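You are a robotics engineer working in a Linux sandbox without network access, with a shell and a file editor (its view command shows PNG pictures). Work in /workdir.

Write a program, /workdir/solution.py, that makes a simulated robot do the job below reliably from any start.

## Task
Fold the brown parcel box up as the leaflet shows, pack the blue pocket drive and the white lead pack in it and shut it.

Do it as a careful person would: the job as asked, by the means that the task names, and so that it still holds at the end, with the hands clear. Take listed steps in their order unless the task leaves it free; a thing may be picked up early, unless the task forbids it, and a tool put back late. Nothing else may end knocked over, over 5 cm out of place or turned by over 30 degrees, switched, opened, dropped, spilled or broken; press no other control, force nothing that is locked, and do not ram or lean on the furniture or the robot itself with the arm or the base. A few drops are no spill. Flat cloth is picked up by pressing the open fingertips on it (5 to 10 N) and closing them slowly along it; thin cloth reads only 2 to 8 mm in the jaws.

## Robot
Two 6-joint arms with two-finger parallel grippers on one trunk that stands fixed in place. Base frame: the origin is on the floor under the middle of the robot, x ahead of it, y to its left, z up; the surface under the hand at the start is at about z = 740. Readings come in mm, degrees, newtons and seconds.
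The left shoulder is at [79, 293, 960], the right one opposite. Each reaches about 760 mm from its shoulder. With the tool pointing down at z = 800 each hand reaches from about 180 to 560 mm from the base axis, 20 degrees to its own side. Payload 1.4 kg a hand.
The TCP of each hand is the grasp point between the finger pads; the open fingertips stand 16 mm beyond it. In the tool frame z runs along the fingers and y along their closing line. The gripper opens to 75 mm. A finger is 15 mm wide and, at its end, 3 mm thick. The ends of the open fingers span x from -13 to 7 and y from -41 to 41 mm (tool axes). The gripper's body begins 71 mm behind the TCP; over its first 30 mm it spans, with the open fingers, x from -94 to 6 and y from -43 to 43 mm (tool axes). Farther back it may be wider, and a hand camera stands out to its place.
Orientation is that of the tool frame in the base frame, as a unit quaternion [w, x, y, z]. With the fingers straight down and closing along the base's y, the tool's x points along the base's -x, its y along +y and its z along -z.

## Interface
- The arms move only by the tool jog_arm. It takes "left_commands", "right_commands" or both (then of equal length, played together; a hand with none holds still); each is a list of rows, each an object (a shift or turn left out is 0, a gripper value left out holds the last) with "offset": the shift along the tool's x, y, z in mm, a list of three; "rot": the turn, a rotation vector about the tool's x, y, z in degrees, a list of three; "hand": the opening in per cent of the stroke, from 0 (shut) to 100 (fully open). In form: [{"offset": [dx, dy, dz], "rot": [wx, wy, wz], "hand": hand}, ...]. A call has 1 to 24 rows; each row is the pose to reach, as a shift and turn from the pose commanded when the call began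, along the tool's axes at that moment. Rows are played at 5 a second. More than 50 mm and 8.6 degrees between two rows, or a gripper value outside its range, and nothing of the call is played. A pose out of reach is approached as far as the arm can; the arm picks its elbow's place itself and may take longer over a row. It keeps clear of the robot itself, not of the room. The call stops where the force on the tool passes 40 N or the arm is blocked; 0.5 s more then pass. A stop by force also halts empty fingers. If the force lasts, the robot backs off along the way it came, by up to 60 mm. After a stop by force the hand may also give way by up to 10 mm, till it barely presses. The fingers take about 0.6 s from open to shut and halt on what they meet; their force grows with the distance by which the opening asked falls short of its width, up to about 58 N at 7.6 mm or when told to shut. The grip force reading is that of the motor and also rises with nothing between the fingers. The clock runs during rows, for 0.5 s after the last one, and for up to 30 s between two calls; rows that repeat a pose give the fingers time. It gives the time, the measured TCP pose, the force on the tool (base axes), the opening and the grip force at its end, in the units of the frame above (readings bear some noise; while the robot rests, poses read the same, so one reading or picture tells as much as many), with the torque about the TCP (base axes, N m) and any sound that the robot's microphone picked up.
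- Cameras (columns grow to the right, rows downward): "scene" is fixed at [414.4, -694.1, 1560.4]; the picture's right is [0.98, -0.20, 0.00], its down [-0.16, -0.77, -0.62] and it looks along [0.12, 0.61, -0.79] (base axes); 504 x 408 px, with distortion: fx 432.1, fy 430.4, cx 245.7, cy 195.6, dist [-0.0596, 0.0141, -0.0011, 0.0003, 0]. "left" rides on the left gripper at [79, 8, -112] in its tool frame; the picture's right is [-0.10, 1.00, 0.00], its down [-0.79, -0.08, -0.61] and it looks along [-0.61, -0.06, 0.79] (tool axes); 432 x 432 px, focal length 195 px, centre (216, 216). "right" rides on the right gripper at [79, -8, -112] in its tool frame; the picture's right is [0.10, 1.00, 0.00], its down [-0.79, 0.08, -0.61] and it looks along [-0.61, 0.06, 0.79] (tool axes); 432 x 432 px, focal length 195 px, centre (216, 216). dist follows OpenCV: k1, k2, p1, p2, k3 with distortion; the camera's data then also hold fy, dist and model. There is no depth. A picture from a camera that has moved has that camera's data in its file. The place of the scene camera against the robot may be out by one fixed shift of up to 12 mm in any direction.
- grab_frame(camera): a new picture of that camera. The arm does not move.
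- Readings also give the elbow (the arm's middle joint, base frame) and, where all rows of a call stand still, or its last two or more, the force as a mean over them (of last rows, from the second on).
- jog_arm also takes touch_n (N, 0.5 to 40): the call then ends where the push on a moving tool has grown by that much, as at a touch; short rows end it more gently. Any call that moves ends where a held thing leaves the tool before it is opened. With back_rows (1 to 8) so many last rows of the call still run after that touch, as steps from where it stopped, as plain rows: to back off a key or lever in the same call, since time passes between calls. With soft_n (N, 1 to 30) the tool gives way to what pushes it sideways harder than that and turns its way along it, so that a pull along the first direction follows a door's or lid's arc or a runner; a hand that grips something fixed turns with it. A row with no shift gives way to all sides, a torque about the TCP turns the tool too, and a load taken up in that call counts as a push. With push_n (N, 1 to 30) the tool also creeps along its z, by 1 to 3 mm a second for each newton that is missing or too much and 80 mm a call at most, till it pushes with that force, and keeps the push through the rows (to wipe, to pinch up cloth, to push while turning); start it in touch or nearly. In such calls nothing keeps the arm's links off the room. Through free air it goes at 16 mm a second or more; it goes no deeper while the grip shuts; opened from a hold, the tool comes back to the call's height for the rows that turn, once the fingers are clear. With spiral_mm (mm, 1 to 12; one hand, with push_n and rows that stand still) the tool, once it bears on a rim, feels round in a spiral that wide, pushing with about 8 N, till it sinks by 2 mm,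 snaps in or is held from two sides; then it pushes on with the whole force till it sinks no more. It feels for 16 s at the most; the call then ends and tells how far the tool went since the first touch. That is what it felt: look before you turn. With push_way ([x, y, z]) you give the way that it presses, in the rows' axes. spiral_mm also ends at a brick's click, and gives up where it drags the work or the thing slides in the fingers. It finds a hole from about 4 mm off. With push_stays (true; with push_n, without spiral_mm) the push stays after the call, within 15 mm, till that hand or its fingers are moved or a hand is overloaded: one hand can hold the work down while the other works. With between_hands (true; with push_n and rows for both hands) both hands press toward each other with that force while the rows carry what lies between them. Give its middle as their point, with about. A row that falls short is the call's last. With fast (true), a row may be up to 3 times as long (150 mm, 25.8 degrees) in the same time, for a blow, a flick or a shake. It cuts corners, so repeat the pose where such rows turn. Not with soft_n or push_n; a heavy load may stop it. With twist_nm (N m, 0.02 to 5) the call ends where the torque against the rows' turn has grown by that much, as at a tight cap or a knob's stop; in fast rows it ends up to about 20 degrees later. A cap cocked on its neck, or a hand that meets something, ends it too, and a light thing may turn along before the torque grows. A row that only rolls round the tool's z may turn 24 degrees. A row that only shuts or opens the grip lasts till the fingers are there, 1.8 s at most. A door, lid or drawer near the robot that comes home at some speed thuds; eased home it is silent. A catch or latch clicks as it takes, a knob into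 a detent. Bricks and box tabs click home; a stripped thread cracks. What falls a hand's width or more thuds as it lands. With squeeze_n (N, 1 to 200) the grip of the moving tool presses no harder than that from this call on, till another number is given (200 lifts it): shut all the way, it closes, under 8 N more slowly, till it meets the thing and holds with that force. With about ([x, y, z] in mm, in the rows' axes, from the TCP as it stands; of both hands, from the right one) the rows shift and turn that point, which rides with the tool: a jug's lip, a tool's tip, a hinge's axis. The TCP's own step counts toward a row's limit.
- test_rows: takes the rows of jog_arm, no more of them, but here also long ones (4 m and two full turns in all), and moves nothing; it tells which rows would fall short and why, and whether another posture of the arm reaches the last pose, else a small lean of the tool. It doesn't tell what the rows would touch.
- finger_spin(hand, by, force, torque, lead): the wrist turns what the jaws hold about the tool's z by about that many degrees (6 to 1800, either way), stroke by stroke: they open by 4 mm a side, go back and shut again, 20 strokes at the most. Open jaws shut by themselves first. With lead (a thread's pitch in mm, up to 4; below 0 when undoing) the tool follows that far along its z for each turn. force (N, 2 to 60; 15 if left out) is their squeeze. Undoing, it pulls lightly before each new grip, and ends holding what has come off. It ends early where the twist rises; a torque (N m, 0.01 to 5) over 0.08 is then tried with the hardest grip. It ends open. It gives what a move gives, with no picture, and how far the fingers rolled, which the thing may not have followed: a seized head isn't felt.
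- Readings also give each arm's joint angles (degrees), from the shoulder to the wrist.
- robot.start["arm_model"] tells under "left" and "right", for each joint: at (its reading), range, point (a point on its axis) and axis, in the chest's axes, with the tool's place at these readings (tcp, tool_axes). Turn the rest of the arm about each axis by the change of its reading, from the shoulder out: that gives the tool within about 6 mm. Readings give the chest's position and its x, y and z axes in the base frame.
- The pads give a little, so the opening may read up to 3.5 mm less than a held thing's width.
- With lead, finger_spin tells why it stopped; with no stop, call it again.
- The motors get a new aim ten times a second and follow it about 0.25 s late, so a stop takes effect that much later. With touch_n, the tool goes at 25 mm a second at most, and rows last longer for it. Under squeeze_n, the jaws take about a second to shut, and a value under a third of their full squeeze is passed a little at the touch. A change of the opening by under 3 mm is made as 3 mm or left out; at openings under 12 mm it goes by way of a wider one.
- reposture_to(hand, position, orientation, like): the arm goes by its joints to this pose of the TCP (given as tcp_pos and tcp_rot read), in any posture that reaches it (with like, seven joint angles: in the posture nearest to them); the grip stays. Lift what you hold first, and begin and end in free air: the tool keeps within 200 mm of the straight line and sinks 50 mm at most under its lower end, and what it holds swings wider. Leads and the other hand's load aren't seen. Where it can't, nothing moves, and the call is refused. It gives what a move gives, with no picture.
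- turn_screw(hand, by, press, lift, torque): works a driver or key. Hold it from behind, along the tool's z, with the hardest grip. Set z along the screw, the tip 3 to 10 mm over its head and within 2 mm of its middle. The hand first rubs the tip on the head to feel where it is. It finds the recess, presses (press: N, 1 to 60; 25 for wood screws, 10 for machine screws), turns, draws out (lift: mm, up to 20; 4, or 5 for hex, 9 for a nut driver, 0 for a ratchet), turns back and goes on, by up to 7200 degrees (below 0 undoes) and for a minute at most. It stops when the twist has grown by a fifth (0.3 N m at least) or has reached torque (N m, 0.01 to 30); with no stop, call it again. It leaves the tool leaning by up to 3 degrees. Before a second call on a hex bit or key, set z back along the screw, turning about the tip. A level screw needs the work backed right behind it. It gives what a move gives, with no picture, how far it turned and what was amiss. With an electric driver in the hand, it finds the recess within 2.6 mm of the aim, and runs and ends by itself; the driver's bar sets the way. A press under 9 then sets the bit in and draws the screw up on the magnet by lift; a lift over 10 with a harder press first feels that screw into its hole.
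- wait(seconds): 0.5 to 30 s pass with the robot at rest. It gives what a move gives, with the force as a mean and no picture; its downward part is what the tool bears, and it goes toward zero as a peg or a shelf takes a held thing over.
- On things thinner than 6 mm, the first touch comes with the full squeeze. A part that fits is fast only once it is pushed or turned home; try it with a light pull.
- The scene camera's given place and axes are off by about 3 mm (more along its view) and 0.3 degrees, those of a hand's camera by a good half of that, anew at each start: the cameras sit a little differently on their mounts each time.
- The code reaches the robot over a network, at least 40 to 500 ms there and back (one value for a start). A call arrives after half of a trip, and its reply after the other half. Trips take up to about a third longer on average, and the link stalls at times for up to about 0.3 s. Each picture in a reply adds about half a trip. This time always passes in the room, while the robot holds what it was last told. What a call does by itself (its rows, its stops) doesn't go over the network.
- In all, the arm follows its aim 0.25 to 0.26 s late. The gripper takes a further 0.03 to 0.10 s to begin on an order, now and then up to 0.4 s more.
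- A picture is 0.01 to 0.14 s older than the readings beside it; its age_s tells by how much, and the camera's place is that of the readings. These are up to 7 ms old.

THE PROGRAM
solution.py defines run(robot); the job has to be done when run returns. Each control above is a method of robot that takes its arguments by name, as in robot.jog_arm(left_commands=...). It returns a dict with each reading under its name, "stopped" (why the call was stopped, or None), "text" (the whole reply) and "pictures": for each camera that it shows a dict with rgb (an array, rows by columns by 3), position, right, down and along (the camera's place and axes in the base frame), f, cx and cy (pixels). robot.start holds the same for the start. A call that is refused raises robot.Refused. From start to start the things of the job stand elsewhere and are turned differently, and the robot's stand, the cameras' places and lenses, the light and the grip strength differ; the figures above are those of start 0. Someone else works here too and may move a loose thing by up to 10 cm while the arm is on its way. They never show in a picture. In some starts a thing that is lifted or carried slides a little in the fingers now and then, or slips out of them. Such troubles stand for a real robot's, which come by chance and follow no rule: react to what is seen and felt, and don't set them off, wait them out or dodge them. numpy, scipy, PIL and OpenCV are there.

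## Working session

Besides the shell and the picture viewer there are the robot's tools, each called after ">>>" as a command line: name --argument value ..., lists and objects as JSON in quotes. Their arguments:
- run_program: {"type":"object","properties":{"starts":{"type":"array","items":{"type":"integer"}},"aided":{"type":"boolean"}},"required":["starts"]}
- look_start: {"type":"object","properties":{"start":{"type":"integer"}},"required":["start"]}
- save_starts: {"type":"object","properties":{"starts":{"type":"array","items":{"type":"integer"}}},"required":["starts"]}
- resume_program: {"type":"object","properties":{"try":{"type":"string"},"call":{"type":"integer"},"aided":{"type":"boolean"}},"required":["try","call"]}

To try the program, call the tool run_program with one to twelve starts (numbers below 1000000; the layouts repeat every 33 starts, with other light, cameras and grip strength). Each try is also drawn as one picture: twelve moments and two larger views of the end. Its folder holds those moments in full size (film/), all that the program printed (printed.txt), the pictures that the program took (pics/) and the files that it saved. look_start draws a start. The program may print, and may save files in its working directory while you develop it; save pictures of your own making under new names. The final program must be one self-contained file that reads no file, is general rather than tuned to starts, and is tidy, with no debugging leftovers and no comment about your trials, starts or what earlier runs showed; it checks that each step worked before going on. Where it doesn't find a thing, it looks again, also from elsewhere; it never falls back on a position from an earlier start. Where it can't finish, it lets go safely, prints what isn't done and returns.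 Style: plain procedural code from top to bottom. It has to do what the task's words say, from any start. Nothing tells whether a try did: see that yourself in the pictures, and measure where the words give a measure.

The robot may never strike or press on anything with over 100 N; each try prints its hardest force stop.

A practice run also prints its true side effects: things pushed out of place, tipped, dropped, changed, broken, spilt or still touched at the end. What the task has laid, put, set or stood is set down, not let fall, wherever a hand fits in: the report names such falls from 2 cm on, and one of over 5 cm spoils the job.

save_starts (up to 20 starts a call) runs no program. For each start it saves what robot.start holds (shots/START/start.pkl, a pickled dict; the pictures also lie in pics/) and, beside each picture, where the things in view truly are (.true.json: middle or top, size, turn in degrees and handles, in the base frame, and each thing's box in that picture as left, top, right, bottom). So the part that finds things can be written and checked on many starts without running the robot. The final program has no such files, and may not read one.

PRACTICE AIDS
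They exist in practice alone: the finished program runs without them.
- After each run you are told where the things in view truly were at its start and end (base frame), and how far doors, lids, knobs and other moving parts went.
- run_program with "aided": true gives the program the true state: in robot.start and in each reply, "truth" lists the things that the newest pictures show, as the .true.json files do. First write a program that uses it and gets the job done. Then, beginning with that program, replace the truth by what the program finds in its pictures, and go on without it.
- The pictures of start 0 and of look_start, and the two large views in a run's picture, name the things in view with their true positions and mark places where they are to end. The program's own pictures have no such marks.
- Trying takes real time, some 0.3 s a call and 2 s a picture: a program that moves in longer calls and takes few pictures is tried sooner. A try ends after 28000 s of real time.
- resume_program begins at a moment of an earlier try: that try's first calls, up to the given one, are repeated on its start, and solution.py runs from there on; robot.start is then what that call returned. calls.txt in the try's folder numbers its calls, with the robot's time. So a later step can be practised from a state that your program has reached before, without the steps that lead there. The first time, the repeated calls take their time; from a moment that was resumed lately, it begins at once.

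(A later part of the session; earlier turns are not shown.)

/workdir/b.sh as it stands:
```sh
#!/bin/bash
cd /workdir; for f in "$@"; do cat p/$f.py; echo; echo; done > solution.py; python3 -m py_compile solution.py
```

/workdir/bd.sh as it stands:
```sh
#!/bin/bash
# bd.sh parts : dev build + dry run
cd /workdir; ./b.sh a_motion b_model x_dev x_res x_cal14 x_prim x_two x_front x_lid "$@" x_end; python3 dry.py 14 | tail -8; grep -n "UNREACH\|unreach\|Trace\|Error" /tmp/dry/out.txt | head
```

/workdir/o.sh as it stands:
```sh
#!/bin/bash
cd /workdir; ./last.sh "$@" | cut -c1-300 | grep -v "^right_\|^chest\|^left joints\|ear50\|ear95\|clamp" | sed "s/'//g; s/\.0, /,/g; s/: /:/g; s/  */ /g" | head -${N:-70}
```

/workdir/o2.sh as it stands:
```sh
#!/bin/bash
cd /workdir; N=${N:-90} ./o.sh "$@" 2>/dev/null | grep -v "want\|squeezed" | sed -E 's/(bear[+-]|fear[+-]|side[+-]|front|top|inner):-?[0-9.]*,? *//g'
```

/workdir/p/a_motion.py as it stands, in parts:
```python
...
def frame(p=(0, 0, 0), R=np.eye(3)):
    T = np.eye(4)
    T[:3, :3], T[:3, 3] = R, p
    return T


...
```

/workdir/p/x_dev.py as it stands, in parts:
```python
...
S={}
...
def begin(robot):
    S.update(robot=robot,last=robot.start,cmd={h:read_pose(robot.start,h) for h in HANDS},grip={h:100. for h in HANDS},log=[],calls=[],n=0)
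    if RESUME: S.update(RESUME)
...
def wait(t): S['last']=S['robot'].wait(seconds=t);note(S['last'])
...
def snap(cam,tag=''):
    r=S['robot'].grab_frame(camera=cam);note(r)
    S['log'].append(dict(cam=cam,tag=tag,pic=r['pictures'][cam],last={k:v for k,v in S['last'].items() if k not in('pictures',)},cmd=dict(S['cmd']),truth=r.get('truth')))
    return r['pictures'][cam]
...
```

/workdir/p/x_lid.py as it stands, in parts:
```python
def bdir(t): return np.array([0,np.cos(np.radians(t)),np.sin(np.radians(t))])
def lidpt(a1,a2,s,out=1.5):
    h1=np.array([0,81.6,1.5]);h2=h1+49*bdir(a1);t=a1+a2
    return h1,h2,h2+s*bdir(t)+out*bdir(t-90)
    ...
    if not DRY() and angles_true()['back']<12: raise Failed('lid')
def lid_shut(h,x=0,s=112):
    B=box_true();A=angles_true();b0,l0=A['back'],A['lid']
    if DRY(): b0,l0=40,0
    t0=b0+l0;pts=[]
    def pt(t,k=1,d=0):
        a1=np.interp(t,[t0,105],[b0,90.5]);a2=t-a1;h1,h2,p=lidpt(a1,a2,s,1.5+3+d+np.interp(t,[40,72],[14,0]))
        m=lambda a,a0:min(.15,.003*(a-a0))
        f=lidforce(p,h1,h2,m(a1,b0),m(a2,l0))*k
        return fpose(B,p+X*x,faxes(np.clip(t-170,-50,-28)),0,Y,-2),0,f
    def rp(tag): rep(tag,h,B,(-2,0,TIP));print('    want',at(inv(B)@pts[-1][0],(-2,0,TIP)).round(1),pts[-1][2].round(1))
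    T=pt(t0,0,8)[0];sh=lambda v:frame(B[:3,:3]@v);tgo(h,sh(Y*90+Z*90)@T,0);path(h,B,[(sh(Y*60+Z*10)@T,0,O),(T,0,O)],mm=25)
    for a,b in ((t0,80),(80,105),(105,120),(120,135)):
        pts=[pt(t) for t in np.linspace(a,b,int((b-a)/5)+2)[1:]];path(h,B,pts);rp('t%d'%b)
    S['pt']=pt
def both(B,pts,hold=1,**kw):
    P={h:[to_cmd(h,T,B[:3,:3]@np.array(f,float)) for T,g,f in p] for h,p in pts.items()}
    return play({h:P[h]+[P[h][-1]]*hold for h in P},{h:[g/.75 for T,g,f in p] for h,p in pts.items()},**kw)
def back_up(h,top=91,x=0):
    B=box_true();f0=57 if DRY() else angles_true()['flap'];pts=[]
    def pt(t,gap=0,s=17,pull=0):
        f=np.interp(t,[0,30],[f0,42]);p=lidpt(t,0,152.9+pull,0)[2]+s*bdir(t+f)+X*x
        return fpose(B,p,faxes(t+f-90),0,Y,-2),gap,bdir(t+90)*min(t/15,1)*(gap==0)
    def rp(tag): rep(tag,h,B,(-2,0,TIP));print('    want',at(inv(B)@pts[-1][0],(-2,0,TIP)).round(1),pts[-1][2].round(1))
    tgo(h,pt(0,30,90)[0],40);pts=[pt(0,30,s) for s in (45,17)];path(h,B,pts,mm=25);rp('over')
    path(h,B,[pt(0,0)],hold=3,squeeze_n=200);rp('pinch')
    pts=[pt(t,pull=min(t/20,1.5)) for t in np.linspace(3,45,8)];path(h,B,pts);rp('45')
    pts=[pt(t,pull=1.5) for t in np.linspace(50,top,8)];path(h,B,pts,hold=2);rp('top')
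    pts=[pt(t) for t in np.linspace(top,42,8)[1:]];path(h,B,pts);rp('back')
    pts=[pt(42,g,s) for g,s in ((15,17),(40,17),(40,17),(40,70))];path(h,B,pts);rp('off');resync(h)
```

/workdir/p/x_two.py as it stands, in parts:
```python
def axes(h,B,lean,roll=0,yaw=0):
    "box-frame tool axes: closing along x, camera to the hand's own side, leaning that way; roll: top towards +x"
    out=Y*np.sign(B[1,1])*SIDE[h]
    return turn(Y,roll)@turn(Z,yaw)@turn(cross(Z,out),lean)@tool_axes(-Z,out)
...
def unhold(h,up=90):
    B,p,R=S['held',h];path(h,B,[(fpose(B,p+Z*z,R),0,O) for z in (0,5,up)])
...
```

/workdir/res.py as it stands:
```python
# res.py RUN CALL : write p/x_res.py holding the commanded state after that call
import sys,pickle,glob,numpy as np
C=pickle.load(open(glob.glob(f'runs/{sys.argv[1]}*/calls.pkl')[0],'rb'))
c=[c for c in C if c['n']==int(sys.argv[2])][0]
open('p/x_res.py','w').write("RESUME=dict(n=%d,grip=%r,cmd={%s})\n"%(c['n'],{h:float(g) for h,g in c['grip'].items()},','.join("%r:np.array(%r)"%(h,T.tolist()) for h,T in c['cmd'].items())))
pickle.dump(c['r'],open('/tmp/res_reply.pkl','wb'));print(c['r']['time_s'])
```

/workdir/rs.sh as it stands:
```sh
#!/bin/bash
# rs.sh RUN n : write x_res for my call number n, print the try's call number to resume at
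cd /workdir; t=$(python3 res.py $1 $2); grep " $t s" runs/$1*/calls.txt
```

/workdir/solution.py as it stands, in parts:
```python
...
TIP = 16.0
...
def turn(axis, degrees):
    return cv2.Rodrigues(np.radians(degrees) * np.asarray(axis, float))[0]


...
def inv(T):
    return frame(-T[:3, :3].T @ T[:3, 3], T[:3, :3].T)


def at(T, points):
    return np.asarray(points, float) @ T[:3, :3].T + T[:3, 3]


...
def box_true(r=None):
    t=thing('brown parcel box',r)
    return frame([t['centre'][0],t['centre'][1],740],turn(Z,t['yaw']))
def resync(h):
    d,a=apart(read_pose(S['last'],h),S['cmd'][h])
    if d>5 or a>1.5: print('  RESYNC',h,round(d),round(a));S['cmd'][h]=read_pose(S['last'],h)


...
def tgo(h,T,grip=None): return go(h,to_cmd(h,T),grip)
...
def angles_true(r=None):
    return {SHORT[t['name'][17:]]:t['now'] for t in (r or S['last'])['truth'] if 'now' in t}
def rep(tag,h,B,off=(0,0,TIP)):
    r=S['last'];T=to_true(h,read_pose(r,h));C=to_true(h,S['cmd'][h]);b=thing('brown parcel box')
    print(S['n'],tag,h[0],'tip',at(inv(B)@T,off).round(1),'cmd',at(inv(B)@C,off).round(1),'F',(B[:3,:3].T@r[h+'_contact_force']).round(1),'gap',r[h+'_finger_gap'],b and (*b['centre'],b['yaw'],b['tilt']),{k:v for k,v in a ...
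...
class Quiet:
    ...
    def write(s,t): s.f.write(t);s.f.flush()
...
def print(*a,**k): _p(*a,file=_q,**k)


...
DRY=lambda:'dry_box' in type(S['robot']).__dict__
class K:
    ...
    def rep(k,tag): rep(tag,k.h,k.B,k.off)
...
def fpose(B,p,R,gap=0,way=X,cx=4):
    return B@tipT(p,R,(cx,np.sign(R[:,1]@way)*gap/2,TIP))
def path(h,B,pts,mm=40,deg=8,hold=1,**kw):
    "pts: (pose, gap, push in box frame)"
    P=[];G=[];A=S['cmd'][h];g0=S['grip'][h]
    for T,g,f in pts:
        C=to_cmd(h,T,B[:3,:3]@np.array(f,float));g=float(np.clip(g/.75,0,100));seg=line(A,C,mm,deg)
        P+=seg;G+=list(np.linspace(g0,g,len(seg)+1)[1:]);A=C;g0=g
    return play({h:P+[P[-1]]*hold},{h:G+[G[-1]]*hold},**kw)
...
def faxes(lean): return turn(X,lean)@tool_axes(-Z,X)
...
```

```bash
cd /workdir && ./o2.sh 3 0.9 6 | grep -v "down b\|rolled\|flat" | tail -38
```

```text
runs/048_start14
246 over r tip [ 0.9 293.6 15.8] cmd [ 0.2 292.7 15.8] F [-0.8 0.5 1.6] gap 30.1 (394,-67,741,175,0) {flap:57.2, wing+:89.1, wing-:91.1, }
247 pinch r tip [ 1.1 292.6 15.3] cmd [ 0.2 292.7 15.8] F [-1.1 0.9 0.4] gap 2.2 (394,-67,741,175,0) {flap:57.4, wing+:89.1, wing-:91.1, }
248 45 r tip [ -2.1 225.8 161.2] cmd [ 1. 224.1 163. ] F [-1. 0.2 -2.1] gap 2.2 (395,-68,741,176,0) {flap:38.3, lid:13.8, wing+:89.1, wing-:91.1, back:34.7}
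 UNREACH right [25. 36. 64. 93. 22. 33.] -0.9034160248661038
 UNREACH right [ 30. 45. 52. 103. 25. 39.] -9.909703914095985
 UNREACH right [ 34. 57. 31. 117. 28. 45.] -21.509640464678114
 UNREACH right [ 37. 68. 14. 129. 30. 51.] -49.58979287940045
 !! 841.2 ight hand out of reach, approached as far as the arm can:row 6 (row 6:joint 4 at its end (1 is at the shoulder); short by 25.0 mm and 6.0 degrees)]
Traceback (most recent call last):
 File "solution.py", line 658, in run
 try:_run(robot)
 ~~~~^^^^^^^
 File "solution.py", line 636, in run
 S[held,L]=(box_true(),np.array([0,-30,3.]),axes(L,box_true(),33));back_up(R);snap(scene);unhold(L,120)
 ~~~~~~~^^^
 File "solution.py", line 629, in back_up
 pts=[pt(t,pull=1.5) for t in np.linspace(50,top,8)];path(h,B,pts,hold=2);rp(top)
 ~~~~^^^^^^^^^^^^^^^^
 File "solution.py", line 466, in path
 return play({h:P+[P[-1]]*hold},{h:G+[G[-1]]*hold},**kw)
 File "solution.py", line 310, in play
 if not S.get(lenient):raise Failed(short)
 ^^^^^^^^^^^^^^^^^^^^^
<run_path>.Failed:short
```

```bash
cd /workdir && python3 - <<'E'
s=open('/workdir/p/x_lid.py').read()
i=s.index('def back_up')
s=s[:i]+'''def back_up(h,top=84,x=0):
    B=box_true();f0=57 if DRY() else angles_true()['flap'];pts=[]
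    def pt(a,gap=0,s=19):
        l=min(a*.25,10);t=a+l;f=np.interp(a,[0,30,top],[f0,45,25]);p=lidpt(a,l,152.9,0)[2]+s*bdir(t+f)+X*x
        return fpose(B,p,faxes(t+f-90)@turn(Y,-TILT),0,Y,-2),gap,(bdir(t+90)*.8+bdir(t)*2)*min(a/15,1)*(gap==0)
    def rp(tag): rep(tag,h,B,(-2,0,TIP));print('    want',at(inv(B)@pts[-1][0],(-2,0,TIP)).round(1),pts[-1][2].round(1))
    tgo(h,pt(0,30,90)[0],40);pts=[pt(0,30,s) for s in (45,19)];path(h,B,pts,mm=25);rp('over')
    path(h,B,[pt(0,0)],hold=3,squeeze_n=200);rp('pinch')
    pts=[pt(t) for t in np.linspace(3,45,8)];path(h,B,pts);rp('45')
    pts=[pt(t) for t in np.linspace(50,top,8)];path(h,B,pts,hold=2);rp('top')
    pts=[pt(t) for t in np.linspace(top,36,8)[1:]];path(h,B,pts);rp('back')
    pts=[pt(36,g,s) for g,s in ((15,19),(40,19),(40,19),(40,70))];path(h,B,pts);rp('off');resync(h)
TILT=25
'''
open('/workdir/p/x_lid.py','w').write(s)
E
./bd.sh e14; python3 - <<'E'
import sys;sys.path.insert(0,'/workdir')
import os;os.chdir('/tmp/dry')
from solution import *
print((faxes(0)@turn(Y,-25)).round(2))
E
```

```text
 0
dry: calls 34 time 74
```

>>> resume_program --try "046_start14" --call 350 --aided true

```text
start 14: the program ran to its end; ended at 910 s after 33 calls; force stops 0; side effects: carton lid is still touched; picture: runs/049_start14/film.png
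truly, at the start (base frame, mm): brown parcel box middle [457.0, -95.0, 741.0], turned -170.0 degrees; blue pocket drive middle [451.0, 251.0, 748.0], turned 68.0 degrees; brown parcel box inside top [458.0, -97.0, 743.0], turned -170.0 degrees; white lead pack middle [299.0, 215.0, 750.0], turned -19.0 degrees; brown parcel box right side middle [350.0, -114.0, 741.0], turned to 0.0 degrees (shut 90.0, open 0.0); brown parcel box right front ear middle [332.0, -8.0, 741.0], turned to -0.0 degrees (shut 90.0, open 0.0); brown parcel box front wall middle [439.0, 9.0, 741.0], turned to -0.0 degrees (shut 90.0, open 0.0); brown parcel box right back ear middle [368.0, -218.0, 741.0], turned to 0.0 degrees (shut 90.0, open 0.0); brown parcel box wall top middle [435.0, 37.0, 741.0], turned to -0.0 degrees (shut 90.0, open 0.0); brown parcel box inner wall middle [430.0, 64.0, 741.0], turned to 0.0 degrees (shut 90.0, open 0.0); brown parcel box back wall middle [475.0, -200.0, 741.0], turned to -0.0 degrees (shut 90.0, open 0.0); brown parcel box left side middle [565.0, -77.0, 741.0], turned to 0.0 degrees (shut 90.0, open 0.0); brown parcel box left front ear middle [546.0, 29.0, 741.0], turned to -0.0 degrees (shut 90.0, open 0.0); brown parcel box right lid wing middle [396.0, -320.0, 741.0], turned to 0.0 degrees (shut 90.0, open 0.0); brown parcel box left back ear middle [582.0, -181.0, 741.0], turned to 0.0 degrees (shut 90.0, open 0.0); brown parcel box lid middle [493.0, -300.0, 741.0], turned to 0.0 degrees (shut 90.0, open 0.0)
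truly, at the end (base frame, mm): brown parcel box middle [395.0, -74.0, 741.0], turned 176.0 degrees; blue pocket drive middle [451.0, 251.0, 748.0], turned 68.0 degrees; brown parcel box inside top [395.0, -75.0, 743.0], turned 176.0 degrees; white lead pack middle [299.0, 215.0, 750.0], turned -19.0 degrees; brown parcel box lid flap middle [400.0, -15.0, 873.0], turned to 40.9 degrees (shut 90.0, open 0.0); brown parcel box wall top middle [401.0, 5.0, 790.0], turned to 93.0 degrees (shut 90.0, open 0.0); brown parcel box lid middle [394.0, -98.0, 833.0], turned to 63.5 degrees (shut 90.0, open 0.0); brown parcel box front wall middle [401.0, 8.0, 766.0], turned to 89.4 degrees (shut 90.0, open 0.0); brown parcel box inner wall middle [401.0, 1.0, 766.0], turned to 86.1 degrees (shut 90.0, open 0.0); brown parcel box right front ear middle [346.0, 8.0, 766.0], turned to 89.6 degrees (shut 90.0, open 0.0); brown parcel box right lid wing middle [315.0, -79.0, 819.0], turned to 89.0 degrees (shut 90.0, open 0.0); brown parcel box left lid wing middle [474.0, -90.0, 819.0], turned to 91.0 degrees (shut 90.0, open 0.0); brown parcel box right side middle [311.0, -68.0, 766.0], turned to 89.7 degrees (shut 90.0, open 0.0); brown parcel box left side middle [479.0, -80.0, 766.0], turned to 89.7 degrees (shut 90.0, open 0.0); brown parcel box back wall middle [389.0, -158.0, 766.0], turned to 82.7 degrees (shut 90.0, open 0.0); brown parcel box right back ear middle [333.0, -148.0, 766.0], turned to 89.1 degrees (shut 90.0, open 0.0)
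truly, parts that move: brown parcel box right side turns from 90 (shut) to 0 (open) degrees: 0 at the start, 0 to 89.7 on the way, 89.7 at the end; brown parcel box right front ear turns from 90 (shut) to 0 (open) degrees: -0 at the start, -0 to 89.6 on the way, 89.6 at the end; brown parcel box front wall turns from 90 (shut) to 0 (open) degrees: -0 at the start, -0 to 90.5 on the way, 89.4 at the end; brown parcel box right back ear turns from 90 (shut) to 0 (open) degrees: 0 at the start, 0 to 90.1 on the way, 89.1 at the end; brown parcel box wall top turns from 90 (shut) to 0 (open) degrees: -0 at the start, -0 to 93.3 on the way, 93 at the end; brown parcel box inner wall turns from 90 (shut) to 0 (open) degrees: 0 at the start, 0 to 86.1 on the way, 86.1 at the end; brown parcel box back wall turns from 90 (shut) to 0 (open) degrees: -0 at the start, -0 to 90.5 on the way, 82.7 at the end; brown parcel box left side turns from 90 (shut) to 0 (open) degrees: 0 at the start, 0 to 89.7 on the way, 89.7 at the end
```

```bash
cd /workdir && ./o2.sh 3 0.9 6 | grep -v "down b\|rolled\|flat" | tail -38
```

```text
runs/049_start14
246 over r tip [ 0.3 293.9 18. ] cmd [ 0.2 293.7 17.4] F [ 0.6 -0.2 1.4] gap 30.1 (394,-67,741,175,0) {flap:57.2, wing+:89.1, wing-:91.1}
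247 pinch r tip [ 0.9 294.4 17.3] cmd [ 0.2 293.7 17.4] F [0.6 0.2 1.7] gap 2.2 (394,-67,741,175,0) {flap:57.6, wing+:89.1, wing-:91.1}
248 45 r tip [ -2.3 203.6 181.5] cmd [ -2.9 204. 182.4] F [ 6.3 1.4 -4.7] gap 2.2 (396,-68,741,176,0) {flap:39.6, lid:12,wing+:89.1, back:43.7, wing-:91.1}
249 top r tip [ 1. 67.7 219.9] cmd [ -1.6 66. 221. ] F [ 4.4 4.8 -3.6] gap 2.2 (396,-69,741,177,0) {flap:25.5, lid:8,back:85.8, wing+:89.1, wing-:91.1}
250 back r tip [ 0.6 235.5 155.7] cmd [ -3.2 232.5 159.3] F [-3.3 1.1 2. ] gap 2.2 (395,-70,741,176,0) {flap:47.9, lid:1.6, wing+:89.1, wing-:91.1, back:40.3}
251 off r tip [ 0.9 233.8 205.8] cmd [ 0.1 232.2 208.3] F [ 2.5 0.3 -2.2] gap 40.5 (395,-70,741,176,0) {flap:48.9, back:31.8, wing+:89.1, wing-:91.1}
255 strip l tip [ -0.2 -77.3 49.7] cmd [ 0.1 -87.3 32.4] F [ 1.9 -1.8 11.3] gap 0.0 (395,-70,741,176,0) {flap:48.9, wing+:89.1, wing-:91.1, back:31.0}
258 t80 r tip [ 2.6 117.4 165.6] cmd [ 1.8 115.5 168.7] F [-3.3 1.6 -0.2] gap 0.0 (395,-70,741,176,0) {flap:48.9, lid:5.4, wing+:89.1, wing-:91.1, back:74.9, }
259 t105 r tip [ 2.1 48.9 174.5] cmd [ 2. 47. 175.6] F [ 1. 1.9 -1. ] gap 0.0 (395,-70,742,176,0) {flap:48.9, lid:14.9, wing+:89.1, wing-:91.1, back:90.5, }
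260 t120 r tip [ 1.3 26.3 155.8] cmd [ 0.3 26.6 152.8] F [-0.4 1.4 3. ] gap 0.0 (395,-70,741,176,0) {lid:27.7, flap:48.9, wing+:89.1, wing-:91.1, back:90.5, }
261 t135 r tip [ 0.3 5.5 133.2] cmd [ -0.1 6.5 130.9] F [4.3 0.7 0.9] gap 0.0 (395,-70,741,176,0) {lid:42.6, flap:48.9, wing+:89.1, wing-:91.1, back:90.5, }
263 t156 r tip [ 0.1 -18.8 98.8] cmd [ 0.2 -17. 97.8] F [1.8 1.4 1.6] gap 0.0 (395,-70,741,176,0) {lid:64.3, flap:48.9, wing+:89.1, wing-:91.1, back:90.5, }
264 tuck l tip [ 0.8 -59.8 90.5] cmd [ 0.2 -56.8 93.5] F [-0.8 -0.8 2.1] gap 0.0 (395,-85,741,176,0) {flap:74.5, lid:68,wing+:89.1, wing-:91,back:90,}
268 tucked l tip [ 0.7 -63.1 63.2] cmd [ 0.2 -61.2 64.5] F [ 1.2 -0. 2. ] gap 0.0 (394,-87,741,176,0) {flap:70.4, lid:78.8, wing+:89.1, back:90.1, }
268 tucked r tip [ 0.2 -23.3 76.1] cmd [ 0.2 -25.3 76. ] F [-1. 1.8 1.1] gap 0.0 (394,-87,741,176,0) {flap:70.4, lid:78.8, wing+:89.1, back:90.1, }
270 t173 r tip [ 0.5 -26.2 66.6] cmd [ 0.2 -27.3 66.5] F [2.5 2.1 1.4] gap 0.0 (394,-86,741,176,0) {lid:82.9, flap:57,wing+:89.1, back:90.5, }
271 t177 r tip [ 0.5 -27.9 60.5] cmd [ 0.3 -28.3 58.7] F [-0.5 1.3 3.2] gap 0.0 (394,-86,741,176,0) {lid:85.5, flap:40.3, wing+:89.1, back:90.5, }
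272 t181 r tip [ 0.9 -28.5 55.3] cmd [ 0.3 -28.7 50.9] F [-1. 2.7 9.9] gap 0.0 (394,-85,741,176,0) {lid:87.4, flap:17.7, wing+:89.1, back:90.5, }
273 off r tip [ 0.8 -30.7 133.8] cmd [ 0.1 -30.7 134.9] F [-1.9 -0.8 -0.2] gap 0.0 (395,-74,741,176,0) {flap:40.8, lid:63.6, wing+:89.1, back:82.8, }
274 off r tip [ 0.6 -30.7 134.1] cmd [ 0.1 -30.7 134.9] F [-1.1 0.4 -1.5] gap 0.0 (395,-74,741,176,0) {flap:40.9, lid:63.5, wing+:89,back:82.7, }
```

```bash
cd /workdir
python3 - <<'E'
s=open('/workdir/p/x_lid.py').read()
i=s.index('def lid_shut');j=s.index('def both')
s=s[:i]+'''def lid_shut(h,x=0):
    B=box_true();A=angles_true();b0,l0=A['back'],A['lid']
    if DRY(): b0,l0=32,0
    t0=b0+l0;pts=[]
    def pt(t,k=1,d=0):
        a1=np.interp(t,[t0,102],[b0,90.5]);a2=t-a1;s=np.interp(t,[70,105],[125,66]);gap=np.interp(t,[100,125],[0,75])
        h1,h2,p=lidpt(a1,a2,s,1.5+d+np.interp(t,[30,70],[18,0]))
        f=bdir(t+90)*np.interp(t,[t0,t0+20,100,110],[0,.7,1,2.5])*k
        lean=np.interp(t,[120,152,168,180],[-50,-35,-25,-22.5])
        return fpose(B,p+X*x,faxes(lean),gap,-Y,-2),gap,f
    def rp(tag): rep(tag,h,B,(-2,np.sign(faxes(0)[:,1]@-Y)*S['grip'][h]*.375,TIP))
    T=pt(t0,0,8)[0];sh=lambda v:frame(B[:3,:3]@v);tgo(h,sh(Y*100+Z*90)@T,0);path(h,B,[(sh(Y*70+Z*10)@T,0,O),(T,0,O)],mm=25)
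    for a,b in ((t0,70),(70,105),(105,125),(125,140),(140,150)):
        pts=[pt(t) for t in np.linspace(a,b,int((b-a)/4)+2)[1:]];path(h,B,pts);rp('t%d'%b)
    S['pt']=pt;S['rp']=rp
'''+s[j:]
open('/workdir/p/x_lid.py','w').write(s)
E
cat > p/e14.py <<'E'
def run(robot):
    begin(robot);L,R='left','right'
    S['held',L]=(box_true(),np.array([0,-30,3.]),axes(L,box_true(),33));unhold(L,120)
    B=box_true();R0=faxes(52);P=lambda z,f,y=-77:(fpose(B,(0,y,z),R0,0,Y,-2),0,-Z*f+Y*f*.3)
    tgo(L,P(100,0)[0],0);path(L,B,[P(65,0),P(56,0),P(52,5),P(52,10)],hold=2);rep('strip',L,B,(-2,0,TIP))
    lid_shut(R);B=box_true();f0=angles_true().get('flap',57)
    path(L,B,[P(52,0),P(60,0,-85),P(75,0,-115)])
    def tuck(t,a,d=0):
        p=lidpt(90.5,t-90.5,152.9,0)[2]+28*bdir(t+a)+(3.5+d)*bdir(t+a-90)
        return fpose(B,p,R0,0,Y,-2),0,bdir(t+a+90)*max(a-f0,0)*.08
    path(L,B,[P(125,0,-125),tuck(150,f0,12)]+[tuck(150,a) for a in np.linspace(f0,80,5)],hold=2);rep('tuck',L,B,(-2,0,TIP))
    path(L,B,[tuck(150,a) for a in np.linspace(85,104,5)],hold=2);rep('tuck',L,B,(-2,0,TIP))
    snap('scene');snap('left');snap('right')
    T=np.linspace(152,168,9);both(B,{L:[tuck(t,104) for t in T],R:[S['pt'](t) for t in T]},hold=2);rep('tucked',L,B,(-2,0,TIP));S['rp']('tucked')
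    path(L,B,[P(60,0,-80),P(80,0,-120)])
    for t in (173,177,181):
        path(R,B,[S['pt'](t-2),S['pt'](t)],hold=2);S['rp']('t%d'%t)
    T=S['pt'](180)[0]
    path(R,B,[(T,75,O)]+[(frame(B[:3,:3]@(Z*z+Y*y))@T,75,O) for z,y in ((3,4),(30,15),(150,60))],mm=15,hold=3);rep('off',R,B,(-2,0,TIP));wait(20);rep('off',R,B,(-2,0,TIP))
    snap('scene');snap('left');snap('right')
E
./rs.sh 049 251; ./bd.sh e14
```

```text
357 846.4 s jog_arm
DRY reach 4 right [-38.  46.  71.  93. -41. -50.] -5
DRY reach 4 right [-38.  46.  71.  93. -41. -50.] -5 2
dry: calls 27 time 62
2:  UNREACH right [-37.  49.  66.  97. -40. -45.] -4.836814961030015
3:  unreachable right [-38.  46.  71.  93. -41. -50.] -4.836814961030029
```

```bash
cd /workdir && sed -i 's/return fpose(B,p+X\*x,faxes(lean),gap,-Y,-2),gap,f/return fpose(B,p+X*x,faxes(lean)@turn(Y,np.interp(t,[70,120],[-15,0])),gap,-Y,-2),gap,f/' p/x_lid.py && ./bd.sh e14
```

```text
 0
dry: calls 27 time 62
```

>>> resume_program --try "049_start14" --call 357 --aided true

```text
start 14: the program ran to its end; ended at 914 s after 26 calls; force stops 0; side effects: none; picture: runs/050_start14/film.png
truly, at the start (base frame, mm): brown parcel box middle [457.0, -95.0, 741.0], turned -170.0 degrees; blue pocket drive middle [451.0, 251.0, 748.0], turned 68.0 degrees; brown parcel box inside top [458.0, -97.0, 743.0], turned -170.0 degrees; white lead pack middle [299.0, 215.0, 750.0], turned -19.0 degrees; brown parcel box right side middle [350.0, -114.0, 741.0], turned to 0.0 degrees (shut 90.0, open 0.0); brown parcel box right front ear middle [332.0, -8.0, 741.0], turned to -0.0 degrees (shut 90.0, open 0.0); brown parcel box front wall middle [439.0, 9.0, 741.0], turned to -0.0 degrees (shut 90.0, open 0.0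); brown parcel box right back ear middle [368.0, -218.0, 741.0], turned to 0.0 degrees (shut 90.0, open 0.0); brown parcel box wall top middle [435.0, 37.0, 741.0], turned to -0.0 degrees (shut 90.0, open 0.0); brown parcel box inner wall middle [430.0, 64.0, 741.0], turned to 0.0 degrees (shut 90.0, open 0.0); brown parcel box back wall middle [475.0, -200.0, 741.0], turned to -0.0 degrees (shut 90.0, open 0.0); brown parcel box left side middle [565.0, -77.0, 741.0], turned to 0.0 degrees (shut 90.0, open 0.0); brown parcel box left front ear middle [546.0, 29.0, 741.0], turned to -0.0 degrees (shut 90.0, open 0.0); brown parcel box right lid wing middle [396.0, -320.0, 741.0], turned to 0.0 degrees (shut 90.0, open 0.0); brown parcel box left back ear middle [582.0, -181.0, 741.0], turned to 0.0 degrees (shut 90.0, open 0.0); brown parcel box lid middle [493.0, -300.0, 741.0], turned to 0.0 degrees (shut 90.0, open 0.0)
truly, at the end (base frame, mm): brown parcel box middle [394.0, -60.0, 741.0], turned 176.0 degrees; blue pocket drive middle [451.0, 251.0, 748.0], turned 68.0 degrees; brown parcel box inside top [394.0, -62.0, 743.0], turned 176.0 degrees; white lead pack middle [299.0, 215.0, 750.0], turned -19.0 degrees; brown parcel box wall top middle [400.0, 18.0, 790.0], turned to 93.1 degrees (shut 90.0, open 0.0); brown parcel box lid flap middle [390.0, -123.0, 941.0], turned to 44.4 degrees (shut 90.0, open 0.0); brown parcel box front wall middle [400.0, 22.0, 766.0], turned to 89.4 degrees (shut 90.0, open 0.0); brown parcel box inner wall middle [400.0, 14.0, 766.0], turned to 86.1 degrees (shut 90.0, open 0.0); brown parcel box lid middle [387.0, -156.0, 855.0], turned to 50.3 degrees (shut 90.0, open 0.0); brown parcel box right front ear middle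 [345.0, 22.0, 766.0], turned to 89.6 degrees (shut 90.0, open 0.0); brown parcel box right lid wing middle [309.0, -131.0, 854.0], turned to 89.0 degrees (shut 90.0, open 0.0); brown parcel box left lid wing middle [468.0, -142.0, 854.0], turned to 90.6 degrees (shut 90.0, open 0.0); brown parcel box left side middle [478.0, -66.0, 766.0], turned to 89.7 degrees (shut 90.0, open 0.0); brown parcel box right side middle [310.0, -54.0, 766.0], turned to 89.7 degrees (shut 90.0, open 0.0); brown parcel box back wall middle [387.0, -157.0, 761.0], turned to 51.8 degrees (shut 90.0, open 0.0); brown parcel box right back ear middle [332.0, -135.0, 766.0], turned to 86.9 degrees (shut 90.0, open 0.0)
truly, parts that move: brown parcel box right side turns from 90 (shut) to 0 (open) degrees: 0 at the start, 0 to 89.7 on the way, 89.7 at the end; brown parcel box right front ear turns from 90 (shut) to 0 (open) degrees: -0 at the start, -0 to 90 on the way, 89.6 at the end; brown parcel box front wall turns from 90 (shut) to 0 (open) degrees: -0 at the start, -0 to 90.5 on the way, 89.4 at the end; brown parcel box right back ear turns from 90 (shut) to 0 (open) degrees: 0 at the start, 0 to 90.1 on the way, 86.9 at the end; brown parcel box wall top turns from 90 (shut) to 0 (open) degrees: -0 at the start, -0 to 93.3 on the way, 93.1 at the end; brown parcel box inner wall turns from 90 (shut) to 0 (open) degrees: 0 at the start, 0 to 86.1 on the way, 86.1 at the end; brown parcel box back wall turns from 90 (shut) to 0 (open) degrees: -0 at the start, -0 to 90.5 on the way, 51.8 at the end; brown parcel box left side turns from 90 (shut) to 0 (open) degrees: 0 at the start, 0 to 89.7 on the way, 89.7 at the end
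```

```bash
cd /workdir && ./o2.sh 3 0.9 6 | grep -v "down b\|rolled\|flat" | tail -38
```

```text
runs/050_start14
254 strip l tip [ 0.2 -77.3 49.8] cmd [ -0.2 -87.2 30.7] F [-0.2 -1.7 10.6] gap 0.0 (395,-70,741,176,0) {flap:48.9, wing+:89.1, wing-:91.1, back:30.8}
257 t70 r tip [ 1.2 146.7 162.9] cmd [ 0.6 145.8 164. ] F [-2.8 1.2 0. ] gap 0.0 (395,-70,742,176,0) {flap:48.9, lid:4.1, wing+:89.1, wing-:91.1, back:66.5, }
258 t105 r tip [ 0.8 65.7 114.2] cmd [ 0.5 63.8 116. ] F [2. 1.4 1.1] gap 14.6 (395,-70,742,176,0) {lid:15.5, wing+:89.1, back:90.5, wing-:91.1, flap:48.9, }
259 t125 r tip [ 0.4 42.8 109.8] cmd [ 0.1 43.5 105.3] F [4.2 0.7 2.4] gap 75.1 (395,-70,741,176,0) {lid:33.8, back:90.5, wing+:89.1, wing-:91.1, flap:48.9}
260 t140 r tip [ 0.7 29.2 97.1] cmd [-0.2 31.2 92.8] F [-2.1 1.3 2.1] gap 75.1 (395,-70,741,176,0) {lid:48.8, back:90.5, flap:48.9, wing+:89.1, wing-:91.1, }
261 t150 r tip [ 0.6 23.2 87.3] cmd [-0.2 25. 82.9] F [1.5 0.4 2.6] gap 75.1 (395,-70,741,176,0) {lid:58,back:90.5, flap:48.9, wing+:89.1, wing-:91.1, }
263 tuck l tip [ 1.2 -72.6 106.5] cmd [ 0. -71.3 106.1] F [ 1.3 -1.7 1. ] gap 0.0 (395,-70,741,176,0) {flap:75.9, lid:59.2, back:90.4, wing+:89.1, wing-:91,}
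264 tuck l tip [ 0.2 -60.8 101.1] cmd [ 0.3 -57.9 103.4] F [ 2.4 -2.2 1.6] gap 0.0 (395,-71,741,176,0) {flap:96.7, lid:61.6, back:89.1, wing+:89.1, wing-:91,}
268 tucked l tip [ 1.4 -69.5 57.2] cmd [ 0.5 -64.5 60.6] F [-0.7 -4.9 1.9] gap 0.0 (395,-73,741,176,0) {flap:95.6, lid:73.9, back:90.5, wing+:89,}
268 tucked r tip [ 0.6 17.9 68.9] cmd [-0.2 18.4 63. ] F [2. 7.6 7.8] gap 75.1 (395,-73,741,176,0) {flap:95.6, lid:73.9, back:90.5, wing+:89,}
270 t173 r tip [ 0.5 17. 59.4] cmd [-0.1 17.9 57.1] F [ 0.5 -0.2 3.5] gap 75.1 (395,-73,741,176,0) {back:90.5, lid:82.5, flap:58,wing+:89,}
271 t177 r tip [ 0.4 16.6 56.6] cmd [-0. 17.9 52.2] F [3.3 1.8 4.2] gap 75.1 (395,-73,741,176,0) {back:90.5, lid:84.7, flap:46.4, wing+:89,}
272 t181 r tip [ 0.5 16.2 53.9] cmd [ 0.1 18.1 47.4] F [1.3 4. 8.3] gap 75.1 (395,-72,741,176,0) {back:90.5, lid:86.3, flap:33.7, wing+:89,}
273 off r tip [ 1.5 109.9 186.6] cmd [ 0.3 109.9 187.6] F [ 0.7 -0.9 -1.5] gap 75.1 (394,-60,741,176,0) {flap:44.4, lid:50.3, wing+:89,back:51.8, }
274 off r tip [ 1.1 110. 187. ] cmd [ 0.3 109.9 187.6] F [-0.2 0.7 0. ] gap 75.1 (394,-60,741,176,0) {flap:44.4, lid:50.3, wing+:89,back:51.8, }
```

```bash
cd /workdir && sed -i 's/max(a-f0,0)\*.08/max(a-f0,0)*.13/; s/np.linspace(85,104,5)/np.linspace(85,108,5)/; s/tuck(t,104)/tuck(t,108)/; s/np.linspace(152,168,9)/np.linspace(152,169,9)/' p/e14.py && ./rs.sh 050 261 && python3 - <<'E'
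s=open('/workdir/p/e14.py').read()
i=s.index("    S['held',L]");j=s.index("    path(L,B,[P(52,0),P(60,0,-85)")
s=s[:i]+"""    B=box_true();R0=faxes(52);P=lambda z,f,y=-77:(fpose(B,(0,y,z),R0,0,Y,-2),0,-Z*f+Y*f*.3)
    lid_shut(R,False);f0=angles_true().get('flap',57)
"""+s[j:]
open('/workdir/p/e15.py','w').write(s)
s=open('/workdir/p/x_lid.py').read()
s=s.replace("def lid_shut(h,x=0):","def lid_shut(h,go=True,x=0):").replace("    if DRY(): b0,l0=32,0","    if DRY() or not go: b0,l0=32,0").replace("    T=pt(t0,0,8)[0];sh","    S['pt']=pt;S['rp']=rp\n    if not go: return\n    T=pt(t0,0,8)[0];sh")
open('/workdir/p/x_lid.py','w').write(s)
E
./bd.sh e15
```

```text
367 870.2 s jog_arm
 0
dry: calls 17 time 39
```

>>> resume_program --try "050_start14" --call 367 --aided true

```text
start 14: the program ran to its end; ended at 914 s after 16 calls; force stops 0; side effects: none; picture: runs/051_start14/film.png
truly, at the start (base frame, mm): brown parcel box middle [457.0, -95.0, 741.0], turned -170.0 degrees; blue pocket drive middle [451.0, 251.0, 748.0], turned 68.0 degrees; brown parcel box inside top [458.0, -97.0, 743.0], turned -170.0 degrees; white lead pack middle [299.0, 215.0, 750.0], turned -19.0 degrees; brown parcel box right side middle [350.0, -114.0, 741.0], turned to 0.0 degrees (shut 90.0, open 0.0); brown parcel box right front ear middle [332.0, -8.0, 741.0], turned to -0.0 degrees (shut 90.0, open 0.0); brown parcel box front wall middle [439.0, 9.0, 741.0], turned to -0.0 degrees (shut 90.0, open 0.0); brown parcel box right back ear middle [368.0, -218.0, 741.0], turned to 0.0 degrees (shut 90.0, open 0.0); brown parcel box wall top middle [435.0, 37.0, 741.0], turned to -0.0 degrees (shut 90.0, open 0.0); brown parcel box inner wall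 middle [430.0, 64.0, 741.0], turned to 0.0 degrees (shut 90.0, open 0.0); brown parcel box back wall middle [475.0, -200.0, 741.0], turned to -0.0 degrees (shut 90.0, open 0.0); brown parcel box left side middle [565.0, -77.0, 741.0], turned to 0.0 degrees (shut 90.0, open 0.0); brown parcel box left front ear middle [546.0, 29.0, 741.0], turned to -0.0 degrees (shut 90.0, open 0.0); brown parcel box right lid wing middle [396.0, -320.0, 741.0], turned to 0.0 degrees (shut 90.0, open 0.0); brown parcel box left back ear middle [582.0, -181.0, 741.0], turned to 0.0 degrees (shut 90.0, open 0.0); brown parcel box lid middle [493.0, -300.0, 741.0], turned to 0.0 degrees (shut 90.0, open 0.0)
truly, at the end (base frame, mm): brown parcel box middle [394.0, -73.0, 741.0], turned 176.0 degrees; blue pocket drive middle [451.0, 251.0, 748.0], turned 68.0 degrees; white lead pack middle [299.0, 215.0, 750.0], turned -19.0 degrees; brown parcel box wall top middle [400.0, 5.0, 790.0], turned to 93.2 degrees (shut 90.0, open 0.0); brown parcel box front wall middle [400.0, 8.0, 766.0], turned to 89.4 degrees (shut 90.0, open 0.0); brown parcel box inner wall middle [400.0, 1.0, 766.0], turned to 86.0 degrees (shut 90.0, open 0.0); brown parcel box right front ear middle [346.0, 9.0, 766.0], turned to 89.6 degrees (shut 90.0, open 0.0); brown parcel box lid middle [394.0, -80.0, 788.0], turned to 94.3 degrees (shut 90.0, open 0.0); brown parcel box right side middle [310.0, -67.0, 766.0], turned to 89.7 degrees (shut 90.0, open 0.0); brown parcel box left side middle [478.0, -80.0, 766.0], turned to 89.7 degrees (shut 90.0, open 0.0); brown parcel box right lid wing middle [314.0, -72.0, 769.0], turned to 88.4 degrees (shut 90.0, open 0.0); brown parcel box back wall middle [388.0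, -156.0, 766.0], turned to 87.5 degrees (shut 90.0, open 0.0); brown parcel box right back ear middle [332.0, -147.0, 766.0], turned to 89.4 degrees (shut 90.0, open 0.0); leaflet middle [724.0, -62.0, 873.0], turned -82.0 degrees; ring binder middle [731.0, 275.0, 899.0], turned -90.0 degrees; ring binder middle [728.0, 360.0, 899.0], turned -90.0 degrees
truly, parts that move: brown parcel box right side turns from 90 (shut) to 0 (open) degrees: 0 at the start, 0 to 89.7 on the way, 89.7 at the end; brown parcel box right front ear turns from 90 (shut) to 0 (open) degrees: -0 at the start, -0 to 89.6 on the way, 89.6 at the end; brown parcel box front wall turns from 90 (shut) to 0 (open) degrees: -0 at the start, -0 to 90.5 on the way, 89.4 at the end; brown parcel box right back ear turns from 90 (shut) to 0 (open) degrees: 0 at the start, 0 to 90.1 on the way, 89.4 at the end; brown parcel box wall top turns from 90 (shut) to 0 (open) degrees: -0 at the start, -0 to 93.3 on the way, 93.2 at the end; brown parcel box inner wall turns from 90 (shut) to 0 (open) degrees: 0 at the start, 0 to 86 on the way, 86 at the end; brown parcel box back wall turns from 90 (shut) to 0 (open) degrees: -0 at the start, -0 to 90.5 on the way, 87.5 at the end; brown parcel box left side turns from 90 (shut) to 0 (open) degrees: 0 at the start, 0 to 89.7 on the way, 89.7 at the end
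```

```bash
cd /workdir && ./o2.sh 3 0.9 6 | grep -v "down b\|rolled\|flat" | tail -38
```

```text
runs/051_start14
263 tuck l tip [ 1.4 -72.3 105.4] cmd [ 0. -71. 105.] F [-0.2 -1.2 2. ] gap 0.0 (395,-70,741,176,0) {flap:78,lid:59.1, back:90.4, wing+:89.1, wing-:91,}
264 tuck l tip [ 0.3 -55.1 104.2] cmd [ 0.7 -52. 106.1] F [ 0.6 -3.4 2.3] gap 0.0 (395,-73,741,176,0) {flap:100.1, lid:65,back:87.1, wing+:89.1, wing-:91,}
268 tucked l tip [ 0.6 -61.7 60. ] cmd [ 1.1 -57.2 64.4] F [ 0.5 -3.7 1.4] gap 0.0 (394,-77,741,176,0) {flap:94.1, back:86.7, lid:84.9, wing+:88.4, }
268 tucked r tip [ 0.7 21.9 61.8] cmd [-0.2 18.3 61.8] F [2.6 3.9 3.3] gap 75.1 (394,-77,741,176,0) {flap:94.1, back:86.7, lid:84.9, wing+:88.4, }
270 t173 r tip [ 0.6 19.7 58.5] cmd [-0.1 17.9 57.1] F [1. 1.8 3.2] gap 75.1 (394,-75,741,176,0) {back:86.9, lid:87.1, flap:90.7, wing+:88.4, }
271 t177 r tip [ 0.3 18.5 53.3] cmd [-0. 17.9 52.2] F [0.6 0.4 2. ] gap 75.1 (394,-74,741,176,0) {back:87.6, lid:91.1, flap:88.4, wing+:88.4, }
272 t181 r tip [ 0.5 18.2 49.2] cmd [ 0.1 18.1 47.4] F [2.3 2.5 1.2] gap 75.1 (394,-74,741,176,0) {back:87.5, lid:94.3, flap:85.4, wing+:88.4, }
273 off r tip [ 1. 110.2 186.7] cmd [ 0.3 109.9 187.6] F [-0.2 0.3 -1.2] gap 75.1 (394,-73,741,176,0) {flap:85.4, lid:94.3, wing+:88.4, back:87.5, }
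274 off r tip [ 0.5 110.1 187. ] cmd [ 0.3 109.9 187.6] F [ 0. -0.4 -1.1] gap 75.1 (394,-73,741,176,0) {flap:85.4, lid:94.3, wing+:88.4, back:87.5, }
```

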